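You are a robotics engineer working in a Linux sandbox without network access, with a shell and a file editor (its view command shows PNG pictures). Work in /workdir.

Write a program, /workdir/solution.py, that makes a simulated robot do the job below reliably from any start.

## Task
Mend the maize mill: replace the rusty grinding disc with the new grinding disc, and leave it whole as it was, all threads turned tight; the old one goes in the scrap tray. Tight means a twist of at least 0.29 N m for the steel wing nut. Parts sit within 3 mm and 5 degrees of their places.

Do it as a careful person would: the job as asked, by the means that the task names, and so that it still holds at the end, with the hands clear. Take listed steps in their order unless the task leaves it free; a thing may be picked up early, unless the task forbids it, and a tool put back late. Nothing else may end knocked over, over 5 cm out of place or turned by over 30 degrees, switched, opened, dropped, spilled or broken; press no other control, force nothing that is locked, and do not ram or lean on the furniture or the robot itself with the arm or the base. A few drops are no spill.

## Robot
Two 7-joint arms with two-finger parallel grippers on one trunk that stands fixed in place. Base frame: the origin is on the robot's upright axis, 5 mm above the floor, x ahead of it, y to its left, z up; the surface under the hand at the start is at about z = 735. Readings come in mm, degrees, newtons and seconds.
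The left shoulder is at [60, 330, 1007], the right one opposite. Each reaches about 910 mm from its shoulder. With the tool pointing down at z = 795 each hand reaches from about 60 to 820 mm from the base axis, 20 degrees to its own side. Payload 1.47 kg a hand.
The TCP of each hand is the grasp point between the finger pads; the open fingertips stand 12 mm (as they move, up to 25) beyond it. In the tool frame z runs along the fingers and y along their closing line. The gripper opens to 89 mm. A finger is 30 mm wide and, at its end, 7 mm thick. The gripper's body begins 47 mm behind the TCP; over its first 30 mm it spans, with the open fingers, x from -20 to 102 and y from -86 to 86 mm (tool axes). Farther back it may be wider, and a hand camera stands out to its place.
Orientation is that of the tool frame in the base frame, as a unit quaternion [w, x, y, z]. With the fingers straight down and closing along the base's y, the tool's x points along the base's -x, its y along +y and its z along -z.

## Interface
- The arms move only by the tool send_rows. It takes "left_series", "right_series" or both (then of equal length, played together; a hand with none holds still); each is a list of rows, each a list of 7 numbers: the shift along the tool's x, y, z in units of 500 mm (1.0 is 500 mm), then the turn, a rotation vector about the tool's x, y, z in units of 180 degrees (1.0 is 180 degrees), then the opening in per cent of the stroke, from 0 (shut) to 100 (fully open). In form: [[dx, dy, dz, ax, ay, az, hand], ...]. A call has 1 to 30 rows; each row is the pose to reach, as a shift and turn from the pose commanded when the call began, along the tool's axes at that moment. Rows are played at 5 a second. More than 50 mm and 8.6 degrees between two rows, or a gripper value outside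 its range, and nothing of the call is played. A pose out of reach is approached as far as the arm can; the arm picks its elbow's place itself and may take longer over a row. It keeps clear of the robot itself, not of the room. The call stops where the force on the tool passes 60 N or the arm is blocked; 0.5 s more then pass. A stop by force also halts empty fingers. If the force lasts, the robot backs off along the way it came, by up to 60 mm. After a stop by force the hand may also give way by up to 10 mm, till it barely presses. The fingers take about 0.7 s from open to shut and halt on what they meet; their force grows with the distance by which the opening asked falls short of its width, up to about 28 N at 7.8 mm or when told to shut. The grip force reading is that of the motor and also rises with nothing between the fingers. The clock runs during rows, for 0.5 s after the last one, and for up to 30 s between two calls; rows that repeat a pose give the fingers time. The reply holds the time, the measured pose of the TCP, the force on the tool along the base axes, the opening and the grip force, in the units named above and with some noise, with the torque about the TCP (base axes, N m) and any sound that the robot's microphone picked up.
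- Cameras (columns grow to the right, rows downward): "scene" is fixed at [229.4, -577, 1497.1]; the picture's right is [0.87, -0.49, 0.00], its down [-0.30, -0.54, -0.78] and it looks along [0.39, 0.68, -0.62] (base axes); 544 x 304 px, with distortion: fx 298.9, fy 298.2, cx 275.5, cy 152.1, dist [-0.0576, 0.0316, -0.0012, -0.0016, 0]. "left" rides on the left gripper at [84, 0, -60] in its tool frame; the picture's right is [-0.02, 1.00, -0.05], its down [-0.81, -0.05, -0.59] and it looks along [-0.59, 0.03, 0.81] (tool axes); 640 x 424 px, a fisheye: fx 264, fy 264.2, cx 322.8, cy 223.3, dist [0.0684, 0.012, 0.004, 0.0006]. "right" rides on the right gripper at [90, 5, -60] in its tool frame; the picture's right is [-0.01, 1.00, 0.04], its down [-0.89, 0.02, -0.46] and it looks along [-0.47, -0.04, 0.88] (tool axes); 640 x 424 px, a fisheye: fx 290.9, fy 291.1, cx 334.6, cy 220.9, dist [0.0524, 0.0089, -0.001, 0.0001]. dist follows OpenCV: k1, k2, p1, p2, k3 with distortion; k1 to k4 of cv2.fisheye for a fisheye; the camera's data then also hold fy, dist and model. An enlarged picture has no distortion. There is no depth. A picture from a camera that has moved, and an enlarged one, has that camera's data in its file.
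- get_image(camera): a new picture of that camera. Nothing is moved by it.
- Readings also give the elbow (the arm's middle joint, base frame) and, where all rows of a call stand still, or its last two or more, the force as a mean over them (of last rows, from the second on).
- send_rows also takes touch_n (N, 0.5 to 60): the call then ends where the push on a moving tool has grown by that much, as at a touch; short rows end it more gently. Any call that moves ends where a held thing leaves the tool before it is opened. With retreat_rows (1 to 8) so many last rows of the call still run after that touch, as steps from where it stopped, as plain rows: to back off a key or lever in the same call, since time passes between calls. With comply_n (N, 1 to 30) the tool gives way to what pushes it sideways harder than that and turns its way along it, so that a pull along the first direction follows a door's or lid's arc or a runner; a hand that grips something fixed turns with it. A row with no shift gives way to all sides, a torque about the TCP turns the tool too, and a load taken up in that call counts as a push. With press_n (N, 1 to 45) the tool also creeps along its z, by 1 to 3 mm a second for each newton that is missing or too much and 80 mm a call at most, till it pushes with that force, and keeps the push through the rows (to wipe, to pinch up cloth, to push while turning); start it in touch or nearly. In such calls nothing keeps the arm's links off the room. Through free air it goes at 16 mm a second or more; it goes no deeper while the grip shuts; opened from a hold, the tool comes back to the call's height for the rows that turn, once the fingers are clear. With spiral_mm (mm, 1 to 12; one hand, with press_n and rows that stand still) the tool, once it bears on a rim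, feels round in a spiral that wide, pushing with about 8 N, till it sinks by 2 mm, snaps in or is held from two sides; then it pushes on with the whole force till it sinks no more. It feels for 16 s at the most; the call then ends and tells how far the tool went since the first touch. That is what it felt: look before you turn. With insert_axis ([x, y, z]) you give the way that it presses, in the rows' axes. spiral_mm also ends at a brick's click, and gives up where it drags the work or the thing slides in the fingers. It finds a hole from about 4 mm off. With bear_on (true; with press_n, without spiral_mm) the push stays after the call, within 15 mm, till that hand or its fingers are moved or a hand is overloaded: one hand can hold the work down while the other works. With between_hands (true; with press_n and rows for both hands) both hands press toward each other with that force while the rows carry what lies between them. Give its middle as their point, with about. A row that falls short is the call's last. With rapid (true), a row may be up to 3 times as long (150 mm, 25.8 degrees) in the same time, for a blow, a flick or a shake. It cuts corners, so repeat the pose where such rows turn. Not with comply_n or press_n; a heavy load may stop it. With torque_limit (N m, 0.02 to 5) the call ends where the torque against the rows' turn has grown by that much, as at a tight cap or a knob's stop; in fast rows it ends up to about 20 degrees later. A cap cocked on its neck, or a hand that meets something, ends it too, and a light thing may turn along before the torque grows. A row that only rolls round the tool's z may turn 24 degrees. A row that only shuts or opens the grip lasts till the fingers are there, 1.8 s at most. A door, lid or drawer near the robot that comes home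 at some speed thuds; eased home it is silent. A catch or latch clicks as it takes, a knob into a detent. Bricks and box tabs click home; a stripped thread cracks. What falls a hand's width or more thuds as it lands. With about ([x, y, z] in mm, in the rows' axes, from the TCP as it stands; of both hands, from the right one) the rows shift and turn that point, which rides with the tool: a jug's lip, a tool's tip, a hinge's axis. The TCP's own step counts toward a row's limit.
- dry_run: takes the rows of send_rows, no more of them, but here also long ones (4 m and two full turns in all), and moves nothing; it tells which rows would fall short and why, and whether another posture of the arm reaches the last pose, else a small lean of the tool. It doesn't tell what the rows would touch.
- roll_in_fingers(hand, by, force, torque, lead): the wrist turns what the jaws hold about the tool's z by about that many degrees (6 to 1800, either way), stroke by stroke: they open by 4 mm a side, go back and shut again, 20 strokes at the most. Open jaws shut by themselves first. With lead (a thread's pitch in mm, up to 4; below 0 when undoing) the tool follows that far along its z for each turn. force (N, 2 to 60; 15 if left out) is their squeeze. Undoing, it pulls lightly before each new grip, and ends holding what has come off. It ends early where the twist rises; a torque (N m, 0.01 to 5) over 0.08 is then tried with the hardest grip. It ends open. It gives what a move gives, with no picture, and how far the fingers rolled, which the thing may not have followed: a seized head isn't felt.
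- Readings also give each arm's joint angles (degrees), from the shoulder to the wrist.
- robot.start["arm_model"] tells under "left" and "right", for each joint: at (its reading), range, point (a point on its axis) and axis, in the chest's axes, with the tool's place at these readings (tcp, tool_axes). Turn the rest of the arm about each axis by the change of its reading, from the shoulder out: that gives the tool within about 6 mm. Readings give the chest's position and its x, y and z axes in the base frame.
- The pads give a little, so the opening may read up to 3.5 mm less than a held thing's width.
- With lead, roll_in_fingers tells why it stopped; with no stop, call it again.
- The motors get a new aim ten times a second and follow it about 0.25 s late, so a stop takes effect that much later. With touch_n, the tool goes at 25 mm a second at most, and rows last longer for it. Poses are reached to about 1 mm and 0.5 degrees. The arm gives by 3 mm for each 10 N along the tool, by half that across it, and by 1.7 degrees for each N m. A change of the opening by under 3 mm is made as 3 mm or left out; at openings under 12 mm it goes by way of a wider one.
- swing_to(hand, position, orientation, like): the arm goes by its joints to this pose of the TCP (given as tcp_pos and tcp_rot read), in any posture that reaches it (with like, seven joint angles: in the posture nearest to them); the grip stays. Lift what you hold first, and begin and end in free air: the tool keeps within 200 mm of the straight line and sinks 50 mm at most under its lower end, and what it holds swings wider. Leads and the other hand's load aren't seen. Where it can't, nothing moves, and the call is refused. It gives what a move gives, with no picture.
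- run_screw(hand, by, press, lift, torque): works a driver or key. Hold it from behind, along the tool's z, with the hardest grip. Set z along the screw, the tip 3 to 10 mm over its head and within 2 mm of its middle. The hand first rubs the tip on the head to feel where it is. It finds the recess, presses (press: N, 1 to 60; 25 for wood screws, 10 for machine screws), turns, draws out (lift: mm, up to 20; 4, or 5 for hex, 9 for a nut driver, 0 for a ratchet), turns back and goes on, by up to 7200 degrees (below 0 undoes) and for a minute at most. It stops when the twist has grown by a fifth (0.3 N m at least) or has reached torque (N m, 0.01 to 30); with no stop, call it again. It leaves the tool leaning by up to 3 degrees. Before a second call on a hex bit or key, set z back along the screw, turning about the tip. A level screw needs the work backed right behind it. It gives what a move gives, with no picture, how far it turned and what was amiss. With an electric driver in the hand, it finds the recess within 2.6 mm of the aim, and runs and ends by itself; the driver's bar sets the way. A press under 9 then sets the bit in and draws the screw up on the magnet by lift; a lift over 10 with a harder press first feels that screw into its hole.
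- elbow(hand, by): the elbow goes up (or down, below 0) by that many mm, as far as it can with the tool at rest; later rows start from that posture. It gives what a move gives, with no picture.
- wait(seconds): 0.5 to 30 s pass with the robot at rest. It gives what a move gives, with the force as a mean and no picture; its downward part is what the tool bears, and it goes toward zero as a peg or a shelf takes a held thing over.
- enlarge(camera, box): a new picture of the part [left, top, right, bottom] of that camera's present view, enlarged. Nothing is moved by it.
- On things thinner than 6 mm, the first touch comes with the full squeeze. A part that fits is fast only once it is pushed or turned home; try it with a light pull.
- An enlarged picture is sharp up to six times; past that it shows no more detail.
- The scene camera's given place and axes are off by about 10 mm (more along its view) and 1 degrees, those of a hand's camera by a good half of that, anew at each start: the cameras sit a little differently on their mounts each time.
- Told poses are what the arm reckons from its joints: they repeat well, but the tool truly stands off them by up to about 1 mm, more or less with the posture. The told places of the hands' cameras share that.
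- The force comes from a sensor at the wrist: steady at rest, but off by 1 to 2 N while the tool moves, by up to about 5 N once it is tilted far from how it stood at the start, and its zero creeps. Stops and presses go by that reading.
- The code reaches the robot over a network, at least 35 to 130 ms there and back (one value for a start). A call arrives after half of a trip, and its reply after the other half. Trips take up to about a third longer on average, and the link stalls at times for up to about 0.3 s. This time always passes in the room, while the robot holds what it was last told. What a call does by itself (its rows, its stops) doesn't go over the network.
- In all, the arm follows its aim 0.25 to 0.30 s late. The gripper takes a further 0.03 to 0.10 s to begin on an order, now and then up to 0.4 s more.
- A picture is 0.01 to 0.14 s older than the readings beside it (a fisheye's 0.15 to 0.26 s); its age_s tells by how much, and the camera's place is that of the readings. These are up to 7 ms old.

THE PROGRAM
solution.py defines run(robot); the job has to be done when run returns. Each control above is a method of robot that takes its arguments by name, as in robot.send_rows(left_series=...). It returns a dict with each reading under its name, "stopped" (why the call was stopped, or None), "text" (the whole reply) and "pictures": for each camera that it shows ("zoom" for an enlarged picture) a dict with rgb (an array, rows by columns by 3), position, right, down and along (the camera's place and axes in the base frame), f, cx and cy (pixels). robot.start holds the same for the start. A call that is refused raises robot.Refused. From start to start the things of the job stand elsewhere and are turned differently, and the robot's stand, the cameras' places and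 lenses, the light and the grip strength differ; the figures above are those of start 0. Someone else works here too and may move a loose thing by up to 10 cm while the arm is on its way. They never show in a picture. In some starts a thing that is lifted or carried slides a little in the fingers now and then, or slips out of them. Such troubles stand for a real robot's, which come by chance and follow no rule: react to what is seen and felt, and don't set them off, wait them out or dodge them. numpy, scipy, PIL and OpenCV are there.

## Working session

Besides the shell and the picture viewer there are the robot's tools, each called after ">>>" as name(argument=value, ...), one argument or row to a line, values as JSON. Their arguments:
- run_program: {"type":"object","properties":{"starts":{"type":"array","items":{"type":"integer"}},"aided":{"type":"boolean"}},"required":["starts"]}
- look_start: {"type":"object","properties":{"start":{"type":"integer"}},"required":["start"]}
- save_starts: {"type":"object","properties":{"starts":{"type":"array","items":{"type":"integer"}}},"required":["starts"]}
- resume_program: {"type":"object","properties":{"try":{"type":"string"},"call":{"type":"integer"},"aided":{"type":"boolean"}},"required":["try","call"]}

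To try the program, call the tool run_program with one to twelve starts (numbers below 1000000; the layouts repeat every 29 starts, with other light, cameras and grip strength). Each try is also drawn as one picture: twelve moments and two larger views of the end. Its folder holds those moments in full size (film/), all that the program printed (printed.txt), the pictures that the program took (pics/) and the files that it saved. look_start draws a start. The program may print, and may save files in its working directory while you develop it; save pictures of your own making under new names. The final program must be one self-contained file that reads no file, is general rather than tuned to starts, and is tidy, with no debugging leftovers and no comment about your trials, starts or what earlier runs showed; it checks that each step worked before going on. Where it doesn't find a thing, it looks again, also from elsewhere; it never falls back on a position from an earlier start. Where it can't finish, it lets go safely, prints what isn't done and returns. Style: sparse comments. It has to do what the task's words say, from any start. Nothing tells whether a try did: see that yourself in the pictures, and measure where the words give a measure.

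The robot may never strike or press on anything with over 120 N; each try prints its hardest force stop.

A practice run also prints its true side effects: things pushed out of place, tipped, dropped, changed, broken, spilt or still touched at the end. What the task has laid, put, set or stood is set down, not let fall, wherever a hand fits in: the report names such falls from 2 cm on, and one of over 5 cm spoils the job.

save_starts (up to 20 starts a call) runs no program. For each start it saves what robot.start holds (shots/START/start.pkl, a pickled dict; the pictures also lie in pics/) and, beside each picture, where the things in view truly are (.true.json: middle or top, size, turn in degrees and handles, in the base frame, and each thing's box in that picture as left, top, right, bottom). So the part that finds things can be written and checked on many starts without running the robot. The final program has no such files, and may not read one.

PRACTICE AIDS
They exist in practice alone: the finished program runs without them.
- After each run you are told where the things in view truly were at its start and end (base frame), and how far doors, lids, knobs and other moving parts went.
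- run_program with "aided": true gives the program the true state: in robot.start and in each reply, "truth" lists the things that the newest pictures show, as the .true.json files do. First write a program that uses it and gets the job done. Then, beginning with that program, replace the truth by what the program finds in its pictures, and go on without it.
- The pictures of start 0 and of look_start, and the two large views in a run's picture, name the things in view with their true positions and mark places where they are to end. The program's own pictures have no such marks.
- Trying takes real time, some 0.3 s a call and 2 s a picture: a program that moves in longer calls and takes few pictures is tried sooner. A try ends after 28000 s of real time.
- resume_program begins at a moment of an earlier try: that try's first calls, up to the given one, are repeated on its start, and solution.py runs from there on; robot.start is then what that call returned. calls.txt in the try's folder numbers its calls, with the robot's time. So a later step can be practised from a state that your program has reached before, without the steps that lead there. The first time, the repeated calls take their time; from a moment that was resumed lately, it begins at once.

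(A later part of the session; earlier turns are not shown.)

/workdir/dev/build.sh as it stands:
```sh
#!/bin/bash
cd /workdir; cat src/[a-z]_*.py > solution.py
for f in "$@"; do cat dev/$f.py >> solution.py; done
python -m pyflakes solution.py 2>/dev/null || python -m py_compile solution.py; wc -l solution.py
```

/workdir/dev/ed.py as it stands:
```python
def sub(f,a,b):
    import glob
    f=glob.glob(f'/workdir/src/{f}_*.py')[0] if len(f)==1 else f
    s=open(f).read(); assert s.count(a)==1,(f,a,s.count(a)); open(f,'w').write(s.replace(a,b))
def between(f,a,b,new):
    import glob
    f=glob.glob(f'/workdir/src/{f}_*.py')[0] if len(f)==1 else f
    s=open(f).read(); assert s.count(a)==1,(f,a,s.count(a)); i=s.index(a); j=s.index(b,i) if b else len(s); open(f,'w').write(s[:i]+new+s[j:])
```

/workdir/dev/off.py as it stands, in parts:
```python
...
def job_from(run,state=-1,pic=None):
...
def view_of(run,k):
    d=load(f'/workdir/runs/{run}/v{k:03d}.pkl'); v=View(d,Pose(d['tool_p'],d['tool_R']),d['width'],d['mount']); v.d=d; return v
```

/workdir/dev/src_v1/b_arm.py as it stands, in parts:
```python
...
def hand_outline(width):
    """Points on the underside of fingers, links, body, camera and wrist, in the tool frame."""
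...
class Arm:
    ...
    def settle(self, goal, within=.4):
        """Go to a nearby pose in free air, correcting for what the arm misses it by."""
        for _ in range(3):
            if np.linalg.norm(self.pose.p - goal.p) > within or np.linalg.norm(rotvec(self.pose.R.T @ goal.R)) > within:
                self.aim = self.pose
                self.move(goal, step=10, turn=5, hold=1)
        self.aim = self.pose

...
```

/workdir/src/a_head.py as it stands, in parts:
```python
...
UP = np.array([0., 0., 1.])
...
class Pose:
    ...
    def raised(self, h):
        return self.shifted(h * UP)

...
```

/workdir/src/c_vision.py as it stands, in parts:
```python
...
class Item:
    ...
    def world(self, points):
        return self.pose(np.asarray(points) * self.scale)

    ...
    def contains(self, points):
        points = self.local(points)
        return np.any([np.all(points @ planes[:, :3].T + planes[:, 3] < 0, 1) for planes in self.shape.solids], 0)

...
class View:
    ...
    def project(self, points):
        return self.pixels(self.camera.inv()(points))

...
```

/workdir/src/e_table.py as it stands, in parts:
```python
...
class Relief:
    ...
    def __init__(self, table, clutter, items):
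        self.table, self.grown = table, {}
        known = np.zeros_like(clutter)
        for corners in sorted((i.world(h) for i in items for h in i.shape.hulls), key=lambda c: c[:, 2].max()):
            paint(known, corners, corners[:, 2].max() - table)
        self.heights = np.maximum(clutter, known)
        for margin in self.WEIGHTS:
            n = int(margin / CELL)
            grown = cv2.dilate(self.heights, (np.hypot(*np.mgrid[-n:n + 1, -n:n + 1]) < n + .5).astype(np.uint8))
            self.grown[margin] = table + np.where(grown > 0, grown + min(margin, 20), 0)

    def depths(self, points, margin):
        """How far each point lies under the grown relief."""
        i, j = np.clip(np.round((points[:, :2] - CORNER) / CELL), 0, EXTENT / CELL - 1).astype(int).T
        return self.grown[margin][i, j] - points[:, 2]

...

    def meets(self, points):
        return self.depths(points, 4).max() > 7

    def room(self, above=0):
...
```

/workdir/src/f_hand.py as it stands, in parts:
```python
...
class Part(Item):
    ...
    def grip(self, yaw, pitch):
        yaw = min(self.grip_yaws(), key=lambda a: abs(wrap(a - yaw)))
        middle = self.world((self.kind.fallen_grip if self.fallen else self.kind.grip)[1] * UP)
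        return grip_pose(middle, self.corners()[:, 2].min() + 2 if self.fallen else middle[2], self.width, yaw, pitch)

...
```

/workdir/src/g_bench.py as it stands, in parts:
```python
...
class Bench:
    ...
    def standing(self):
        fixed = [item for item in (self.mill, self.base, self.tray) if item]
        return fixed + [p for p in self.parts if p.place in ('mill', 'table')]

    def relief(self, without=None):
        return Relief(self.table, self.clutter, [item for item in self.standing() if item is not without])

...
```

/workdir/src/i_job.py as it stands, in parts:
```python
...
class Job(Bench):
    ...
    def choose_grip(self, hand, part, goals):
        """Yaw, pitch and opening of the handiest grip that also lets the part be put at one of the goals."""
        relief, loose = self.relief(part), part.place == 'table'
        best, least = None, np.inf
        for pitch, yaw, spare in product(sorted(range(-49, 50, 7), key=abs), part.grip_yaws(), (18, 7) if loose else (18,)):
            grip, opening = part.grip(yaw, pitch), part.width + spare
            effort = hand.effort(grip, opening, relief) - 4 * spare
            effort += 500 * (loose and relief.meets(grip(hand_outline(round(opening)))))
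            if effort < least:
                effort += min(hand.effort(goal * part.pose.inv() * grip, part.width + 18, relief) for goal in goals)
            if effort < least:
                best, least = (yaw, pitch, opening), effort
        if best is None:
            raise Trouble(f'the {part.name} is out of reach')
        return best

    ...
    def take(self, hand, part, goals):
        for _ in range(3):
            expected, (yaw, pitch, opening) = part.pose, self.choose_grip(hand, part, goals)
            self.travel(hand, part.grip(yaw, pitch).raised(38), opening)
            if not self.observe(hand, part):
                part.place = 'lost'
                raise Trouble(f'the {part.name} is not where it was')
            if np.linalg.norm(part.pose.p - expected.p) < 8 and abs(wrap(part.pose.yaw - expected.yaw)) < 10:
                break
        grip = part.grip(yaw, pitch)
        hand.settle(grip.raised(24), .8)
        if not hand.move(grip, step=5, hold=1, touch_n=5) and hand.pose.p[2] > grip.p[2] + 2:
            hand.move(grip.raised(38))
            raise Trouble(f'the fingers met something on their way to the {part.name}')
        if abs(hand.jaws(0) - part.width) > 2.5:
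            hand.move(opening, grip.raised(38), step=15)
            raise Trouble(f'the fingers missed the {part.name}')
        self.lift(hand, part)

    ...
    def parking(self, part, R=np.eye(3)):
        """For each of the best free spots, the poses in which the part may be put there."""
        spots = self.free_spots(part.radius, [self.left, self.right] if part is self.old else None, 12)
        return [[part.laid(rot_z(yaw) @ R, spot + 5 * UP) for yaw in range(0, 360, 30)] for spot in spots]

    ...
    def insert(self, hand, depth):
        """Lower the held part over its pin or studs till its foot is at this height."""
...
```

```bash
cd /workdir && python - <<'EOF'
import sys; sys.path.insert(0,'dev')
from ed import *
sub('e',"""        for margin in self.WEIGHTS:
            n = int""","""        for margin in (0, *self.WEIGHTS):
            n = int""")
sub('e',"""    def meets(self, points):
        return self.depths(points, 4).max() > 7
""","""    def hits(self, points):
        return np.sum(self.depths(points, 0) > 3)
""")
sub('i',"effort += 500 * (loose and relief.meets(grip(hand_outline(round(opening)))))","effort += 200 * (loose and relief.hits(grip(hand_outline(round(opening)))))")
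EOF
cat > dev/t12.py <<'EOF'
from off import *
import time
np.set_printoptions(suppress=True,precision=0,linewidth=250)
for run in ('018_start20','018_start23','018_start26'):
    j=job_from(run,0)
    print(run, j.mill.pose.p, j.mill.pose.yaw)
    for p in (*j.nuts,j.bridge): p.place='lost'
    for at in [(-40,-55,16),(-50,-49,16),(-40,60,16),(-100,0,0),(-70,-40,0),(-70,40,0),(40,-70,16),(0,100,0),(75,45,0),(-36,-80,16)]:
        part=j.cup; part.place='table'; part.pose=Pose(j.mill.world(at))
        rel=j.relief(part); h=j.left; t=time.time()
        yaw,pitch,op=j.choose_grip(h,part,j.parking(part)[0])
        g=part.grip(yaw,pitch); P=g(hand_outline(round(op)))
        true=sum(np.any([it.contains(P+z*UP) for it in j.standing() if it is not part for z in range(0,200,4)],0))
        print(at,yaw,pitch,round(op),'hits',rel.hits(P),'true',true,'%.1fs'%(time.time()-t))
EOF
cd dev && python t12.py
```

```text
018_start20 [664. 130. 736.] 5.050541440833543
(-40, -55, 16) 225 49 32 hits 4 true 4 0.5s
(-50, -49, 16) 45 -35 32 hits 1 true 1 0.6s
(-40, 60, 16) 315 -14 43 hits 4 true 3 0.5s
(-100, 0, 0) 30 -28 43 hits 2 true 1 0.4s
(-70, -40, 0) 225 49 32 hits 2 true 2 0.6s
(-70, 40, 0) 285 -35 32 hits 5 true 3 0.5s
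(40, -70, 16) 150 0 32 hits 12 true 11 0.4s
(0, 100, 0) 255 -28 32 hits 1 true 2 0.5s
(75, 45, 0) 255 -21 32 hits 2 true 2 0.5s
(-36, -80, 16) 15 -14 32 hits 9 true 10 0.4s
018_start23 [602. 121. 747.] -4.43581504959447
(-40, -55, 16) 45 -21 29 hits 6 true 7 0.5s
(-50, -49, 16) 60 -21 29 hits 2 true 3 0.5s
(-40, 60, 16) 315 -21 40 hits 7 true 3 0.5s
(-100, 0, 0) 15 -21 40 hits 1 true 0 0.4s
(-70, -40, 0) 45 -21 40 hits 5 true 7 0.5s
(-70, 40, 0) 285 -28 29 hits 6 true 6 0.5s
(40, -70, 16) 135 -14 29 hits 6 true 5 0.4s
(0, 100, 0) 270 -14 40 hits 0 true 4 0.5s
(75, 45, 0) 225 -21 40 hits 2 true 3 0.5s
(-36, -80, 16) 15 -14 29 hits 9 true 8 0.4s
018_start26 [617. 129. 738.] -3.1998037698250332
(-40, -55, 16) 45 -14 30 hits 7 true 12 0.5s
(-50, -49, 16) 225 42 30 hits 1 true 0 0.6s
(-40, 60, 16) 315 -21 41 hits 5 true 3 0.5s
(-100, 0, 0) 15 -21 41 hits 0 true 1 0.5s
(-70, -40, 0) 45 -21 30 hits 5 true 7 0.5s
(-70, 40, 0) 300 -21 30 hits 7 true 7 0.5s
(40, -70, 16) 135 -14 30 hits 6 true 6 0.4s
(0, 100, 0) 255 0 41 hits 6 true 2 0.4s
(75, 45, 0) 195 -7 30 hits 17 true 9 0.4s
(-36, -80, 16) 15 -14 30 hits 9 true 12 0.4s
```

```bash
cd /workdir && python - <<'EOF'
import sys; sys.path.insert(0,'dev')
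from ed import *
sub('i',"hand.settle(grip.raised(24), .8)","hand.settle(grip.raised(36), .8)")
EOF
dev/build.sh log drop
```

```text
1851 solution.py
```

>>> run_program(
  starts=[20,23,26,9],
  aided=true,
)

```text
start 20: the program ran to its end; ended at 918 s after 466 calls; force stops 0; side effects: none; picture: runs/019_start20/film.png
truly, at the start (base frame, mm): new grinding disc middle [483.0, 413.0, 747.0], turned -45.0 degrees; brass thrust cup middle [663.0, 130.0, 883.0], turned -85.0 degrees; mill bridge middle [663.0, 130.0, 910.0], turned -85.0 degrees; steel wing nut middle [593.0, 124.0, 915.0], turned 7.0 degrees; steel wing nut middle [733.0, 136.0, 916.0], turned 44.0 degrees; rusty grinding disc middle [663.0, 130.0, 863.0], turned -85.0 degrees; scrap top [709.0, -222.0, 739.0], turned -91.0 degrees; jar of honey middle [618.0, 353.0, 788.0], turned 17.0 degrees
truly, at the end (base frame, mm): new grinding disc middle [483.0, 413.0, 747.0], turned -45.0 degrees; brass thrust cup middle [482.0, 193.0, 745.0], turned -8.0 degrees; mill bridge middle [481.0, -6.0, 765.0], turned -124.0 degrees; steel wing nut middle [645.0, 81.0, 766.0], turned -65.0 degrees; steel wing nut middle [693.0, 333.0, 746.0], turned -118.0 degrees; rusty grinding disc middle [476.0, -120.0, 747.0], turned -150.0 degrees; scrap top [709.0, -222.0, 739.0], turned -91.0 degrees; jar of honey middle [618.0, 353.0, 788.0], turned 17.0 degrees
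dropped on purpose
the fingers met something on their way to the near wing nut
the fingers met something on their way to the near wing nut
near wing nut table 0 [628.  64. 753.]
dropped on purpose
far wing nut table 0 [693. 333. 736.]
bridge table 0 [485.  -0. 736.]
dropped on purpose
brass cup table 0 [482. 194. 735.]
dropped on purpose
rusty disc table 0 [ 476. -120.  735.]
The mill is mended.

start 23: the program ran to its end; ended at 718 s after 393 calls; force stops 0; side effects: none; picture: runs/019_start23/film.png
truly, at the start (base frame, mm): new grinding disc middle [420.0, 267.0, 758.0], turned 133.0 degrees; brass thrust cup middle [603.0, 121.0, 881.0], turned -95.0 degrees; mill bridge middle [603.0, 121.0, 905.0], turned -95.0 degrees; steel wing nut middle [539.0, 126.0, 911.0], turned 82.0 degrees; steel wing nut middle [666.0, 116.0, 909.0], turned -95.0 degrees; rusty grinding disc middle [603.0, 121.0, 863.0], turned -95.0 degrees; scrap top [544.0, -193.0, 751.0], turned -49.0 degrees; green plastic beaker middle [536.0, 400.0, 795.0], turned -13.0 degrees
truly, at the end (base frame, mm): new grinding disc middle [420.0, 267.0, 758.0], turned 133.0 degrees; brass thrust cup middle [574.0, 60.0, 771.0], turned -50.0 degrees; mill bridge middle [408.0, 66.0, 774.0], turned -122.0 degrees; steel wing nut middle [408.0, -79.0, 757.0], turned 117.0 degrees; steel wing nut middle [563.0, 258.0, 757.0], turned -37.0 degrees; rusty grinding disc middle [449.0, 148.0, 758.0], turned -60.0 degrees; scrap top [544.0, -193.0, 751.0], turned -49.0 degrees; green plastic beaker middle [536.0, 400.0, 795.0], turned -13.0 degrees; toilet roll middle [525.0, 554.0, 795.0], turned -166.0 degrees
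dropped on purpose
near wing nut table 0 [408. -79. 747.]
dropped on purpose
far wing nut table 0 [563. 258. 747.]
bridge table 0 [409.  68. 747.]
dropped on purpose
the left hand could not get to its place
the left hand could not get to its place
brass cup table 0 [573.  60. 763.]
dropped on purpose
rusty disc table 0 [448. 148. 747.]
The mill is mended.

start 26: the program ran to its end; ended at 850 s after 446 calls; force stops 0; side effects: cm rusty was dropped, not set down; picture: runs/019_start26/film.png
truly, at the start (base frame, mm): new grinding disc middle [495.0, 218.0, 749.0], turned 162.0 degrees; brass thrust cup middle [618.0, 130.0, 876.0], turned -93.0 degrees; mill bridge middle [618.0, 130.0, 901.0], turned -93.0 degrees; steel wing nut middle [553.0, 134.0, 905.0], turned -93.0 degrees; steel wing nut middle [683.0, 126.0, 905.0], turned 39.0 degrees; rusty grinding disc middle [618.0, 130.0, 857.0], turned -93.0 degrees; scrap top [636.0, -190.0, 743.0], turned -96.0 degrees; press pillar middle [463.0, 416.0, 784.0], turned -84.0 degrees
truly, at the end (base frame, mm): new grinding disc middle [495.0, 218.0, 749.0], turned 162.0 degrees; brass thrust cup middle [597.0, 182.0, 763.0], turned -78.0 degrees; mill bridge middle [429.0, -24.0, 767.0], turned -120.0 degrees; steel wing nut middle [505.0, 98.0, 746.0], turned -145.0 degrees; steel wing nut middle [428.0, -171.0, 749.0], turned 110.0 degrees; rusty grinding disc middle [511.0, 159.0, 755.0], turned -70.0 degrees; scrap top [636.0, -190.0, 743.0], turned -96.0 degrees; press pillar middle [463.0, 416.0, 784.0], turned -84.0 degrees; jar of honey middle [475.0, 586.0, 791.0], turned 39.0 degrees
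dropped on purpose
the fingers missed the near wing nut
the fingers met something on their way to the near wing nut
near wing nut table 105 [509.  89. 748.]
dropped on purpose
far wing nut table 0 [ 427. -171.  739.]
bridge table 0 [428. -25. 739.]
dropped on purpose
the left hand could not get to its place
the left hand could not get to its place
brass cup table 0 [586. 184. 755.]
dropped on purpose
the left hand could not get to its place
the left hand could not get to its place
rusty disc table 7 [510. 159. 744.]
The mill is mended.

start 9: the program ran to its end; ended at 737 s after 392 calls; force stops 0; side effects: cm rusty was dropped, not set down; picture: runs/019_start9/film.png
truly, at the start (base frame, mm): new grinding disc middle [425.0, 153.0, 750.0], turned -107.0 degrees; brass thrust cup middle [603.0, 123.0, 884.0], turned -94.0 degrees; mill bridge middle [603.0, 123.0, 910.0], turned -94.0 degrees; steel wing nut middle [534.0, 128.0, 914.0], turned -94.0 degrees; steel wing nut middle [672.0, 118.0, 914.0], turned -94.0 degrees; rusty grinding disc middle [603.0, 123.0, 864.0], turned -94.0 degrees; scrap top [606.0, -180.0, 743.0], turned -47.0 degrees
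truly, at the end (base frame, mm): new grinding disc middle [425.0, 153.0, 750.0], turned -107.0 degrees; brass thrust cup middle [613.0, 56.0, 764.0], turned 111.0 degrees; mill bridge middle [491.0, 324.0, 768.0], turned -91.0 degrees; steel wing nut middle [503.0, -45.0, 746.0], turned -31.0 degrees; steel wing nut middle [613.0, 415.0, 749.0], turned -165.0 degrees; rusty grinding disc middle [488.0, 38.0, 750.0], turned -142.0 degrees; scrap top [606.0, -180.0, 743.0], turned -47.0 degrees
dropped on purpose
the left hand could not get to its place
the left hand could not get to its place
near wing nut table 0 [562.  65. 755.]
dropped on purpose
far wing nut table 0 [612. 415. 738.]
bridge table 0 [491. 325. 738.]
the brass cup slipped out of the fingers
the brass cup slipped out of the fingers
dropped on purpose
brass cup lost 1 [544.  43. 925.]
dropped on purpose
rusty disc table 0 [488.  39. 738.]
The mill is mended.
```

```bash
cd /workdir && for r in 019_start23 019_start26 019_start9 019_start20; do echo == $r; grep -n 'TROUBLE\|= grip\|touch\b\|stopped\|DROP' runs/$r/log.txt | sed 's/  */ /g; s/, /,/g; s/np.float64//; s/np.int64//' | grep -B3 'could not get\|met something' | uniq | cut -c1-260 | head -14; done
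```

```text
== 019_start23
571: 594.5 315 . send l 10 {'touch_n': 5} [573.8,60.9,876.0] w 40.7 f [-0.4,0.3,1.0] m [-0.08,-0.07,-0.01] q [59,40,-35,82,3,73,-61] / stopped in row 3 (left hand): the force on the tool changed by as much as was asked; the commanded pose now lies on the row's
575: 599.1 319 . send l 10 {'touch_n': 5} [573.1,59.8,875.5] w 40.7 f [-0.4,-0.9,1.4] m [-0.07,0.0,0.01] q [59,40,-34,82,3,73,-61] / stopped in row 3 (left hand): the force on the tool changed by as much as was asked; the commanded pose now lies on the row's l
579: 603.7 323 . send l 10 {'touch_n': 5} [573.4,60.2,875.7] w 40.7 f [-1.1,-0.7,1.5] m [-0.04,-0.05,0.0] q [58,40,-33,82,2,73,-62] / stopped in row 3 (left hand): the force on the tool changed by as much as was asked; the commanded pose now lies on the row's 
581: 604.5 324 TROUBLE the left hand could not get to its place
582: 604.5 324 TROUBLE the left hand could not get to its place
583: 604.5 324 TROUBLE the left hand could not get to its place
--
591: 609.3 327 . send l 13 {'touch_n': 5} [573.8,60.7,875.8] w 40.7 f [-1.1,0.4,1.9] m [-0.06,-0.05,0.02] q [57,39,-32,82,2,73,-61] / stopped in row 5 (left hand): the force on the tool changed by as much as was asked; the commanded pose now lies on the row's 
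595: 614.4 331 . send l 13 {'touch_n': 5} [573.5,60.5,875.9] w 40.7 f [-0.2,0.1,0.9] m [-0.04,-0.04,0.01] q [57,39,-31,83,1,72,-60] / stopped in row 5 (left hand): the force on the tool changed by as much as was asked; the commanded pose now lies on the row's 
599: 619.4 335 . send l 13 {'touch_n': 5} [572.6,60.0,875.3] w 40.7 f [-0.5,-0.4,1.2] m [-0.04,-0.07,-0.01] q [56,39,-30,82,0,73,-59] / stopped in row 5 (left hand): the force on the tool changed by as much as was asked; the commanded pose now lies on the row'
601: 620.2 336 TROUBLE the left hand could not get to its place
602: 620.2 336 TROUBLE the left hand could not get to its place
603: 620.2 336 TROUBLE the left hand could not get to its place
== 019_start26
243: 285.9 154 = grip ((300.61430895294126),42,np.float64(46.76888094506184))
248: 305.1 158 . send l 24 {'touch_n': 5} [503.5,93.2,807.1] w 46.4 f [-0.1,-0.9,-0.1] m [0.1,0.01,-0.04] q [56,54,-31,72,4,95,147] / stopped in row 24 (left hand): the force on the tool changed by as much as was asked; the commanded pose now lies on the row's
259: 319.4 167 . send l 9 {'touch_n': 5} [504.7,91.3,805.7] w 46.4 f [-1.3,-1.8,0.6] m [0.15,-0.11,-0.12] q [55,54,-31,71,4,95,149] / stopped in row 2 (left hand): the force on the tool changed by as much as was asked; the commanded pose now lies on the row's 
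261: 320.1 168 TROUBLE the fingers met something on their way to the near wing nut
262: 320.1 168 TROUBLE the fingers met something on their way to the near wing nut
263: 320.1 168 TROUBLE the fingers met something on their way to the near wing nut
--
631: 691.8 361 . send l 23 {'touch_n': 5} [585.8,184.0,869.7] w 40.8 f [0.3,0.5,-0.3] m [-0.08,0.03,-0.03] q [38,13,-24,124,35,28,120] / stopped in row 15 (left hand): the force on the tool changed by as much as was asked; the commanded pose now lies on the ro
635: 699.0 365 . send l 23 {'touch_n': 5} [586.6,184.3,869.8] w 40.8 f [0.3,0.5,0.3] m [-0.03,0.09,-0.04] q [37,13,-24,124,34,29,121] / stopped in row 15 (left hand): the force on the tool changed by as much as was asked; the commanded pose now lies on the row
639: 706.1 369 . send l 23 {'touch_n': 5} [585.8,183.3,869.9] w 40.8 f [0.1,0.4,0.4] m [-0.04,0.08,-0.03] q [36,13,-23,124,33,28,122] / stopped in row 15 (left hand): the force on the tool changed by as much as was asked; the commanded pose now lies on the row
641: 706.9 370 TROUBLE the left hand could not get to its place
642: 706.9 370 TROUBLE the left hand could not get to its place
643: 706.9 370 TROUBLE the left hand could not get to its place
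--
== 019_start9
42: 55.2 32 . send l 17 {'touch_n': 4} [450.9,295.6,763.6] w 20.5 f [-0.2,0.0,0.4] m [0.0,-0.01,0.01] q [14,9,-8,145,3,25,-2] / stopped in row 11 (left hand): the force on the tool changed by as much as was asked; the commanded pose now lies on the row's line,
165: 228.3 123 DROP near wing nut (-36,-62)
171: 233.4 127 TROUBLE dropped on purpose
223: 280.2 151 TROUBLE the left hand could not get to its place
230: 284.7 154 TROUBLE the left hand could not get to its place
--
270: 353.1 169 . send l 10 {'touch_n': 5} [564.1,67.1,831.8] w 59.9 f [0.2,1.1,1.0] m [-0.05,0.04,0.02] q [56,32,-27,100,0,52,-80] / stopped in row 9 (left hand): the force on the tool changed by as much as was asked; the commanded pose now lies on the row's l
274: 359.7 173 . send l 10 {'touch_n': 5} [563.0,65.4,831.0] w 59.9 f [-0.5,0.8,0.9] m [-0.06,0.1,0.01] q [55,32,-27,100,0,52,-79] / stopped in row 10 (left hand): the force on the tool changed by as much as was asked; the commanded pose now lies on the row's 
278: 366.1 177 . send l 10 {'touch_n': 5} [562.9,64.8,831.0] w 59.9 f [-0.7,0.9,1.0] m [-0.07,0.06,0.0] q [55,31,-26,101,0,51,-79] / stopped in row 10 (left hand): the force on the tool changed by as much as was asked; the commanded pose now lies on the row's 
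280: 366.9 178 TROUBLE the left hand could not get to its place
281: 366.9 178 TROUBLE the left hand could not get to its place
282: 366.9 178 TROUBLE the left hand could not get to its place
--
290: 373.5 181 . send l 13 {'touch_n': 5} [563.7,65.5,830.8] w 59.9 f [-0.4,0.8,0.9] m [-0.06,0.08,0.01] q [54,31,-25,101,0,51,-79] / stopped in row 13 (left hand): the force on the tool changed by as much as was asked; the commanded pose now lies on the row's
== 019_start20
171: 231.3 127 TROUBLE dropped on purpose
276: 338.9 166 = grip ((69.59959722492951),-21,np.float64(49.94232960748724))
286: 353.4 173 . send l 9 {'touch_n': 5} [627.8,64.1,817.5] w 50.1 f [-2.9,0.5,1.5] m [-0.01,-0.05,-0.01] q [40,43,-11,81,-14,60,-71] / stopped in row 4 (left hand): the force on the tool changed by as much as was asked; the commanded pose now lies on the row'
288: 354.1 174 TROUBLE the fingers met something on their way to the near wing nut
289: 354.1 174 TROUBLE the fingers met something on their way to the near wing nut
293: 354.1 174 = grip ((69.52617993889316),-28,np.float64(49.94232960748724))
304: 367.1 182 . send l 9 {'touch_n': 5} [627.3,64.2,819.0] w 49.5 f [-2.5,0.5,1.4] m [-0.07,-0.05,-0.05] q [43,45,-13,78,-19,64,-66] / stopped in row 4 (left hand): the force on the tool changed by as much as was asked; the commanded pose now lies on the row'
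306: 367.9 183 TROUBLE the fingers met something on their way to the near wing nut
307: 367.9 183 TROUBLE the fingers met something on their way to the near wing nut
```

```bash
cd /workdir && cat dev/base.py | head -40; ls runs/019_start23 | head -20; ls runs/019_start23/film; grep -n 'identify\| pic ' runs/019_start23/log.txt | sed -n '1,400p' | awk '/identify/{f=1} f' | sed 's/  */ /g' | tail -40 | tr '\n' ';'
```

```text
import numpy as np, cv2, pickle
np.set_printoptions(suppress=True, precision=2, linewidth=200)
from scipy.spatial.transform import Rotation as Rot

def quat_R(q):
    return Rot.from_quat([q[1], q[2], q[3], q[0]]).as_matrix()
def R_quat(R):
    x, y, z, w = Rot.from_matrix(R).as_quat()
    return [float(w), float(x), float(y), float(z)]
def Rz(a): return Rot.from_euler('z', a, degrees=True).as_matrix()
def Ry(a): return Rot.from_euler('y', a, degrees=True).as_matrix()
def Rx(a): return Rot.from_euler('x', a, degrees=True).as_matrix()
DOWN = np.diag([-1., 1., -1.])
def down(yaw): return Rz(yaw) @ DOWN

class Arm:
    def __init__(s, robot, side):
        s.r, s.side = robot, side
        s.take(robot.start)
        s.grip = 100. if s.width > 85 else s.width / .89
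    def take(s, o):
        s.o = o
        s.p = np.array(o[s.side + '_tcp_pos']); s.R = quat_R(o[s.side + '_tcp_rot'])
        s.width = o[s.side + '_grip_width']; s.f = np.array(o[s.side + '_ft_force'])
        s.m = np.array(o[s.side + '_moment']); s.q = o[s.side + '_joint angles']
        return o
    def rows(s, p, R, grip, step=45., turn=8.):
        d = s.R.T @ (np.array(p, float) - s.p); rv = np.degrees(Rot.from_matrix(s.R.T @ R).as_rotvec())
        n = int(max(1, np.ceil(np.linalg.norm(d) / step), np.ceil(np.linalg.norm(rv) / turn)))
        n = min(n, 30)
        return [[*map(float, d * k / n / 500), *map(float, rv * k / n / 180), float(grip)] for k in range(1, n + 1)]
    def send(s, rows, **kw):
        return s.take(s.r.send_rows(**{s.side + '_series': rows}, **kw))
    def move(s, p, R=None, width=None, step=45., turn=8., **kw):
        if width is not None: s.grip = min(100, width / .89)
        return s.send(s.rows(p, s.R if R is None else R, s.grip, step, turn), **kw)
    def jaws(s, width):
        s.grip = min(100, width / .89)
        return s.send([[0, 0, 0, 0, 0, 0, float(s.grip)]])
    def say(s, t):
calls.txt
clutter.npy
film
film.png
log.txt
pics
printed.txt
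solution.py
state057.pkl
state164.pkl
state243.pkl
state259.pkl
state336.pkl
state388.pkl
state391.pkl
v000.pkl
v001.pkl
v002.pkl
v003.pkl
v004.pkl
00_0s.png
01_27s.png
02_63s.png
03_105s.png
04_135s.png
05_169s.png
06_220s.png
07_279s.png
08_348s.png
09_480s.png
10_614s.png
11_718s.png
465: 493.7 273 > identify left brass cup ;469: 497.0 276 pic 62;477: 504.5 279 pic 63;478: 504.5 280 pic 64;482: 510.5 283 pic 65;483: 510.5 284 pic 66;487: 516.3 287 pic 67;488: 516.3 288 pic 68;491: 516.3 288 > identify left brass cup ;495: 524.3 291 pic 69;500: 524.3 291 > identify left brass cup ;504: 528.6 294 pic 70;509: 528.6 294 > identify left brass cup ;513: 532.6 297 pic 71;518: 532.6 297 > identify left brass cup ;522: 536.2 300 pic 72;527: 536.2 300 > identify left brass cup ;531: 540.7 303 pic 73;536: 540.7 303 > identify left brass cup ;540: 546.6 306 pic 74;548: 546.6 306 > identify left brass cup ;552: 583.5 309 pic 75;559: 587.4 312 pic 76;612: 625.4 339 pic 77;620: 632.5 344 pic 78;631: 638.1 348 > identify left rusty disc ;635: 641.0 351 pic 79;643: 649.3 354 pic 80;644: 649.3 355 pic 81;648: 655.1 358 pic 82;649: 655.1 359 pic 83;653: 660.9 362 pic 84;654: 660.9 363 pic 85;657: 660.9 363 > identify left rusty disc ;661: 668.8 366 pic 86;668: 674.6 369 pic 87;682: 687.2 373 pic 88;692: 697.3 380 pic 89;700: 702.7 383 pic 90;707: 709.6 388 pic 91;
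```

View /workdir/runs/019_start23/film.png

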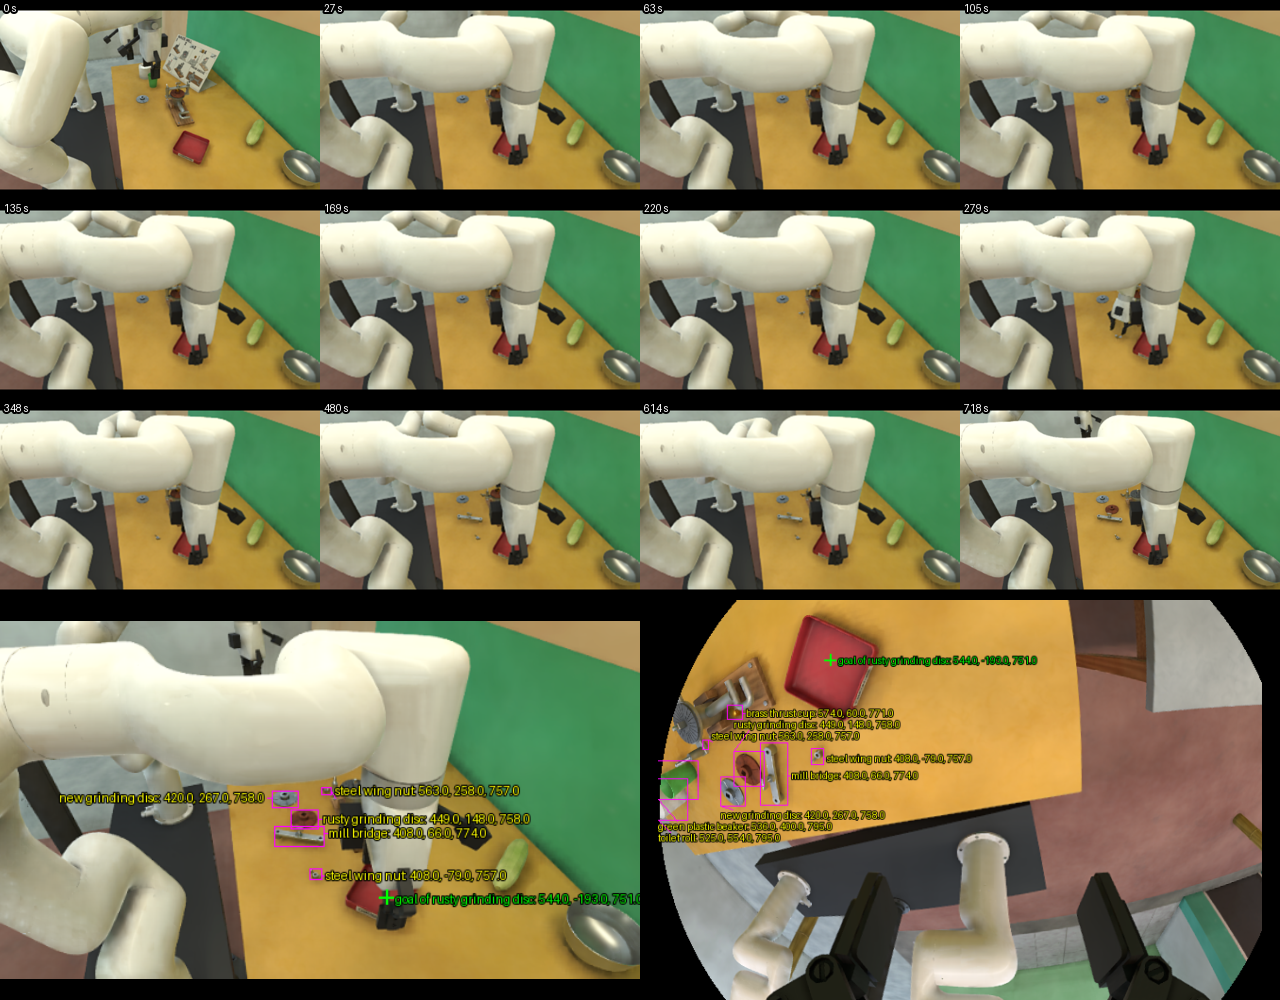

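```bash
cd /workdir && cat > dev/t13.py <<'EOF'
from off import *
run=sys.argv[1]; j=job_from(run,0); ims=[]
for k in map(int,sys.argv[2:]):
    v=view_of(run,k); im=v.rgb.copy()
    c=v.project(j.mill.world([[0,-30,70]]))[0]
    for it in (j.base,):
        for h in it.shape.hulls:
            px=v.project(it.world(h)); cv2.polylines(im,[cv2.convexHull(px.astype(np.int32))],True,(0,255,0),1)
    ims.append(cv2.resize(im,(520,520)))
while len(ims)%3: ims.append(0*ims[0])
cv2.imwrite('s.jpg',np.vstack([np.hstack(ims[i:i+3]) for i in range(0,len(ims),3)])[...,::-1])
EOF
cd dev && python t13.py 019_start23 64 66 68 75 81 85
```

```text
(no output)
```

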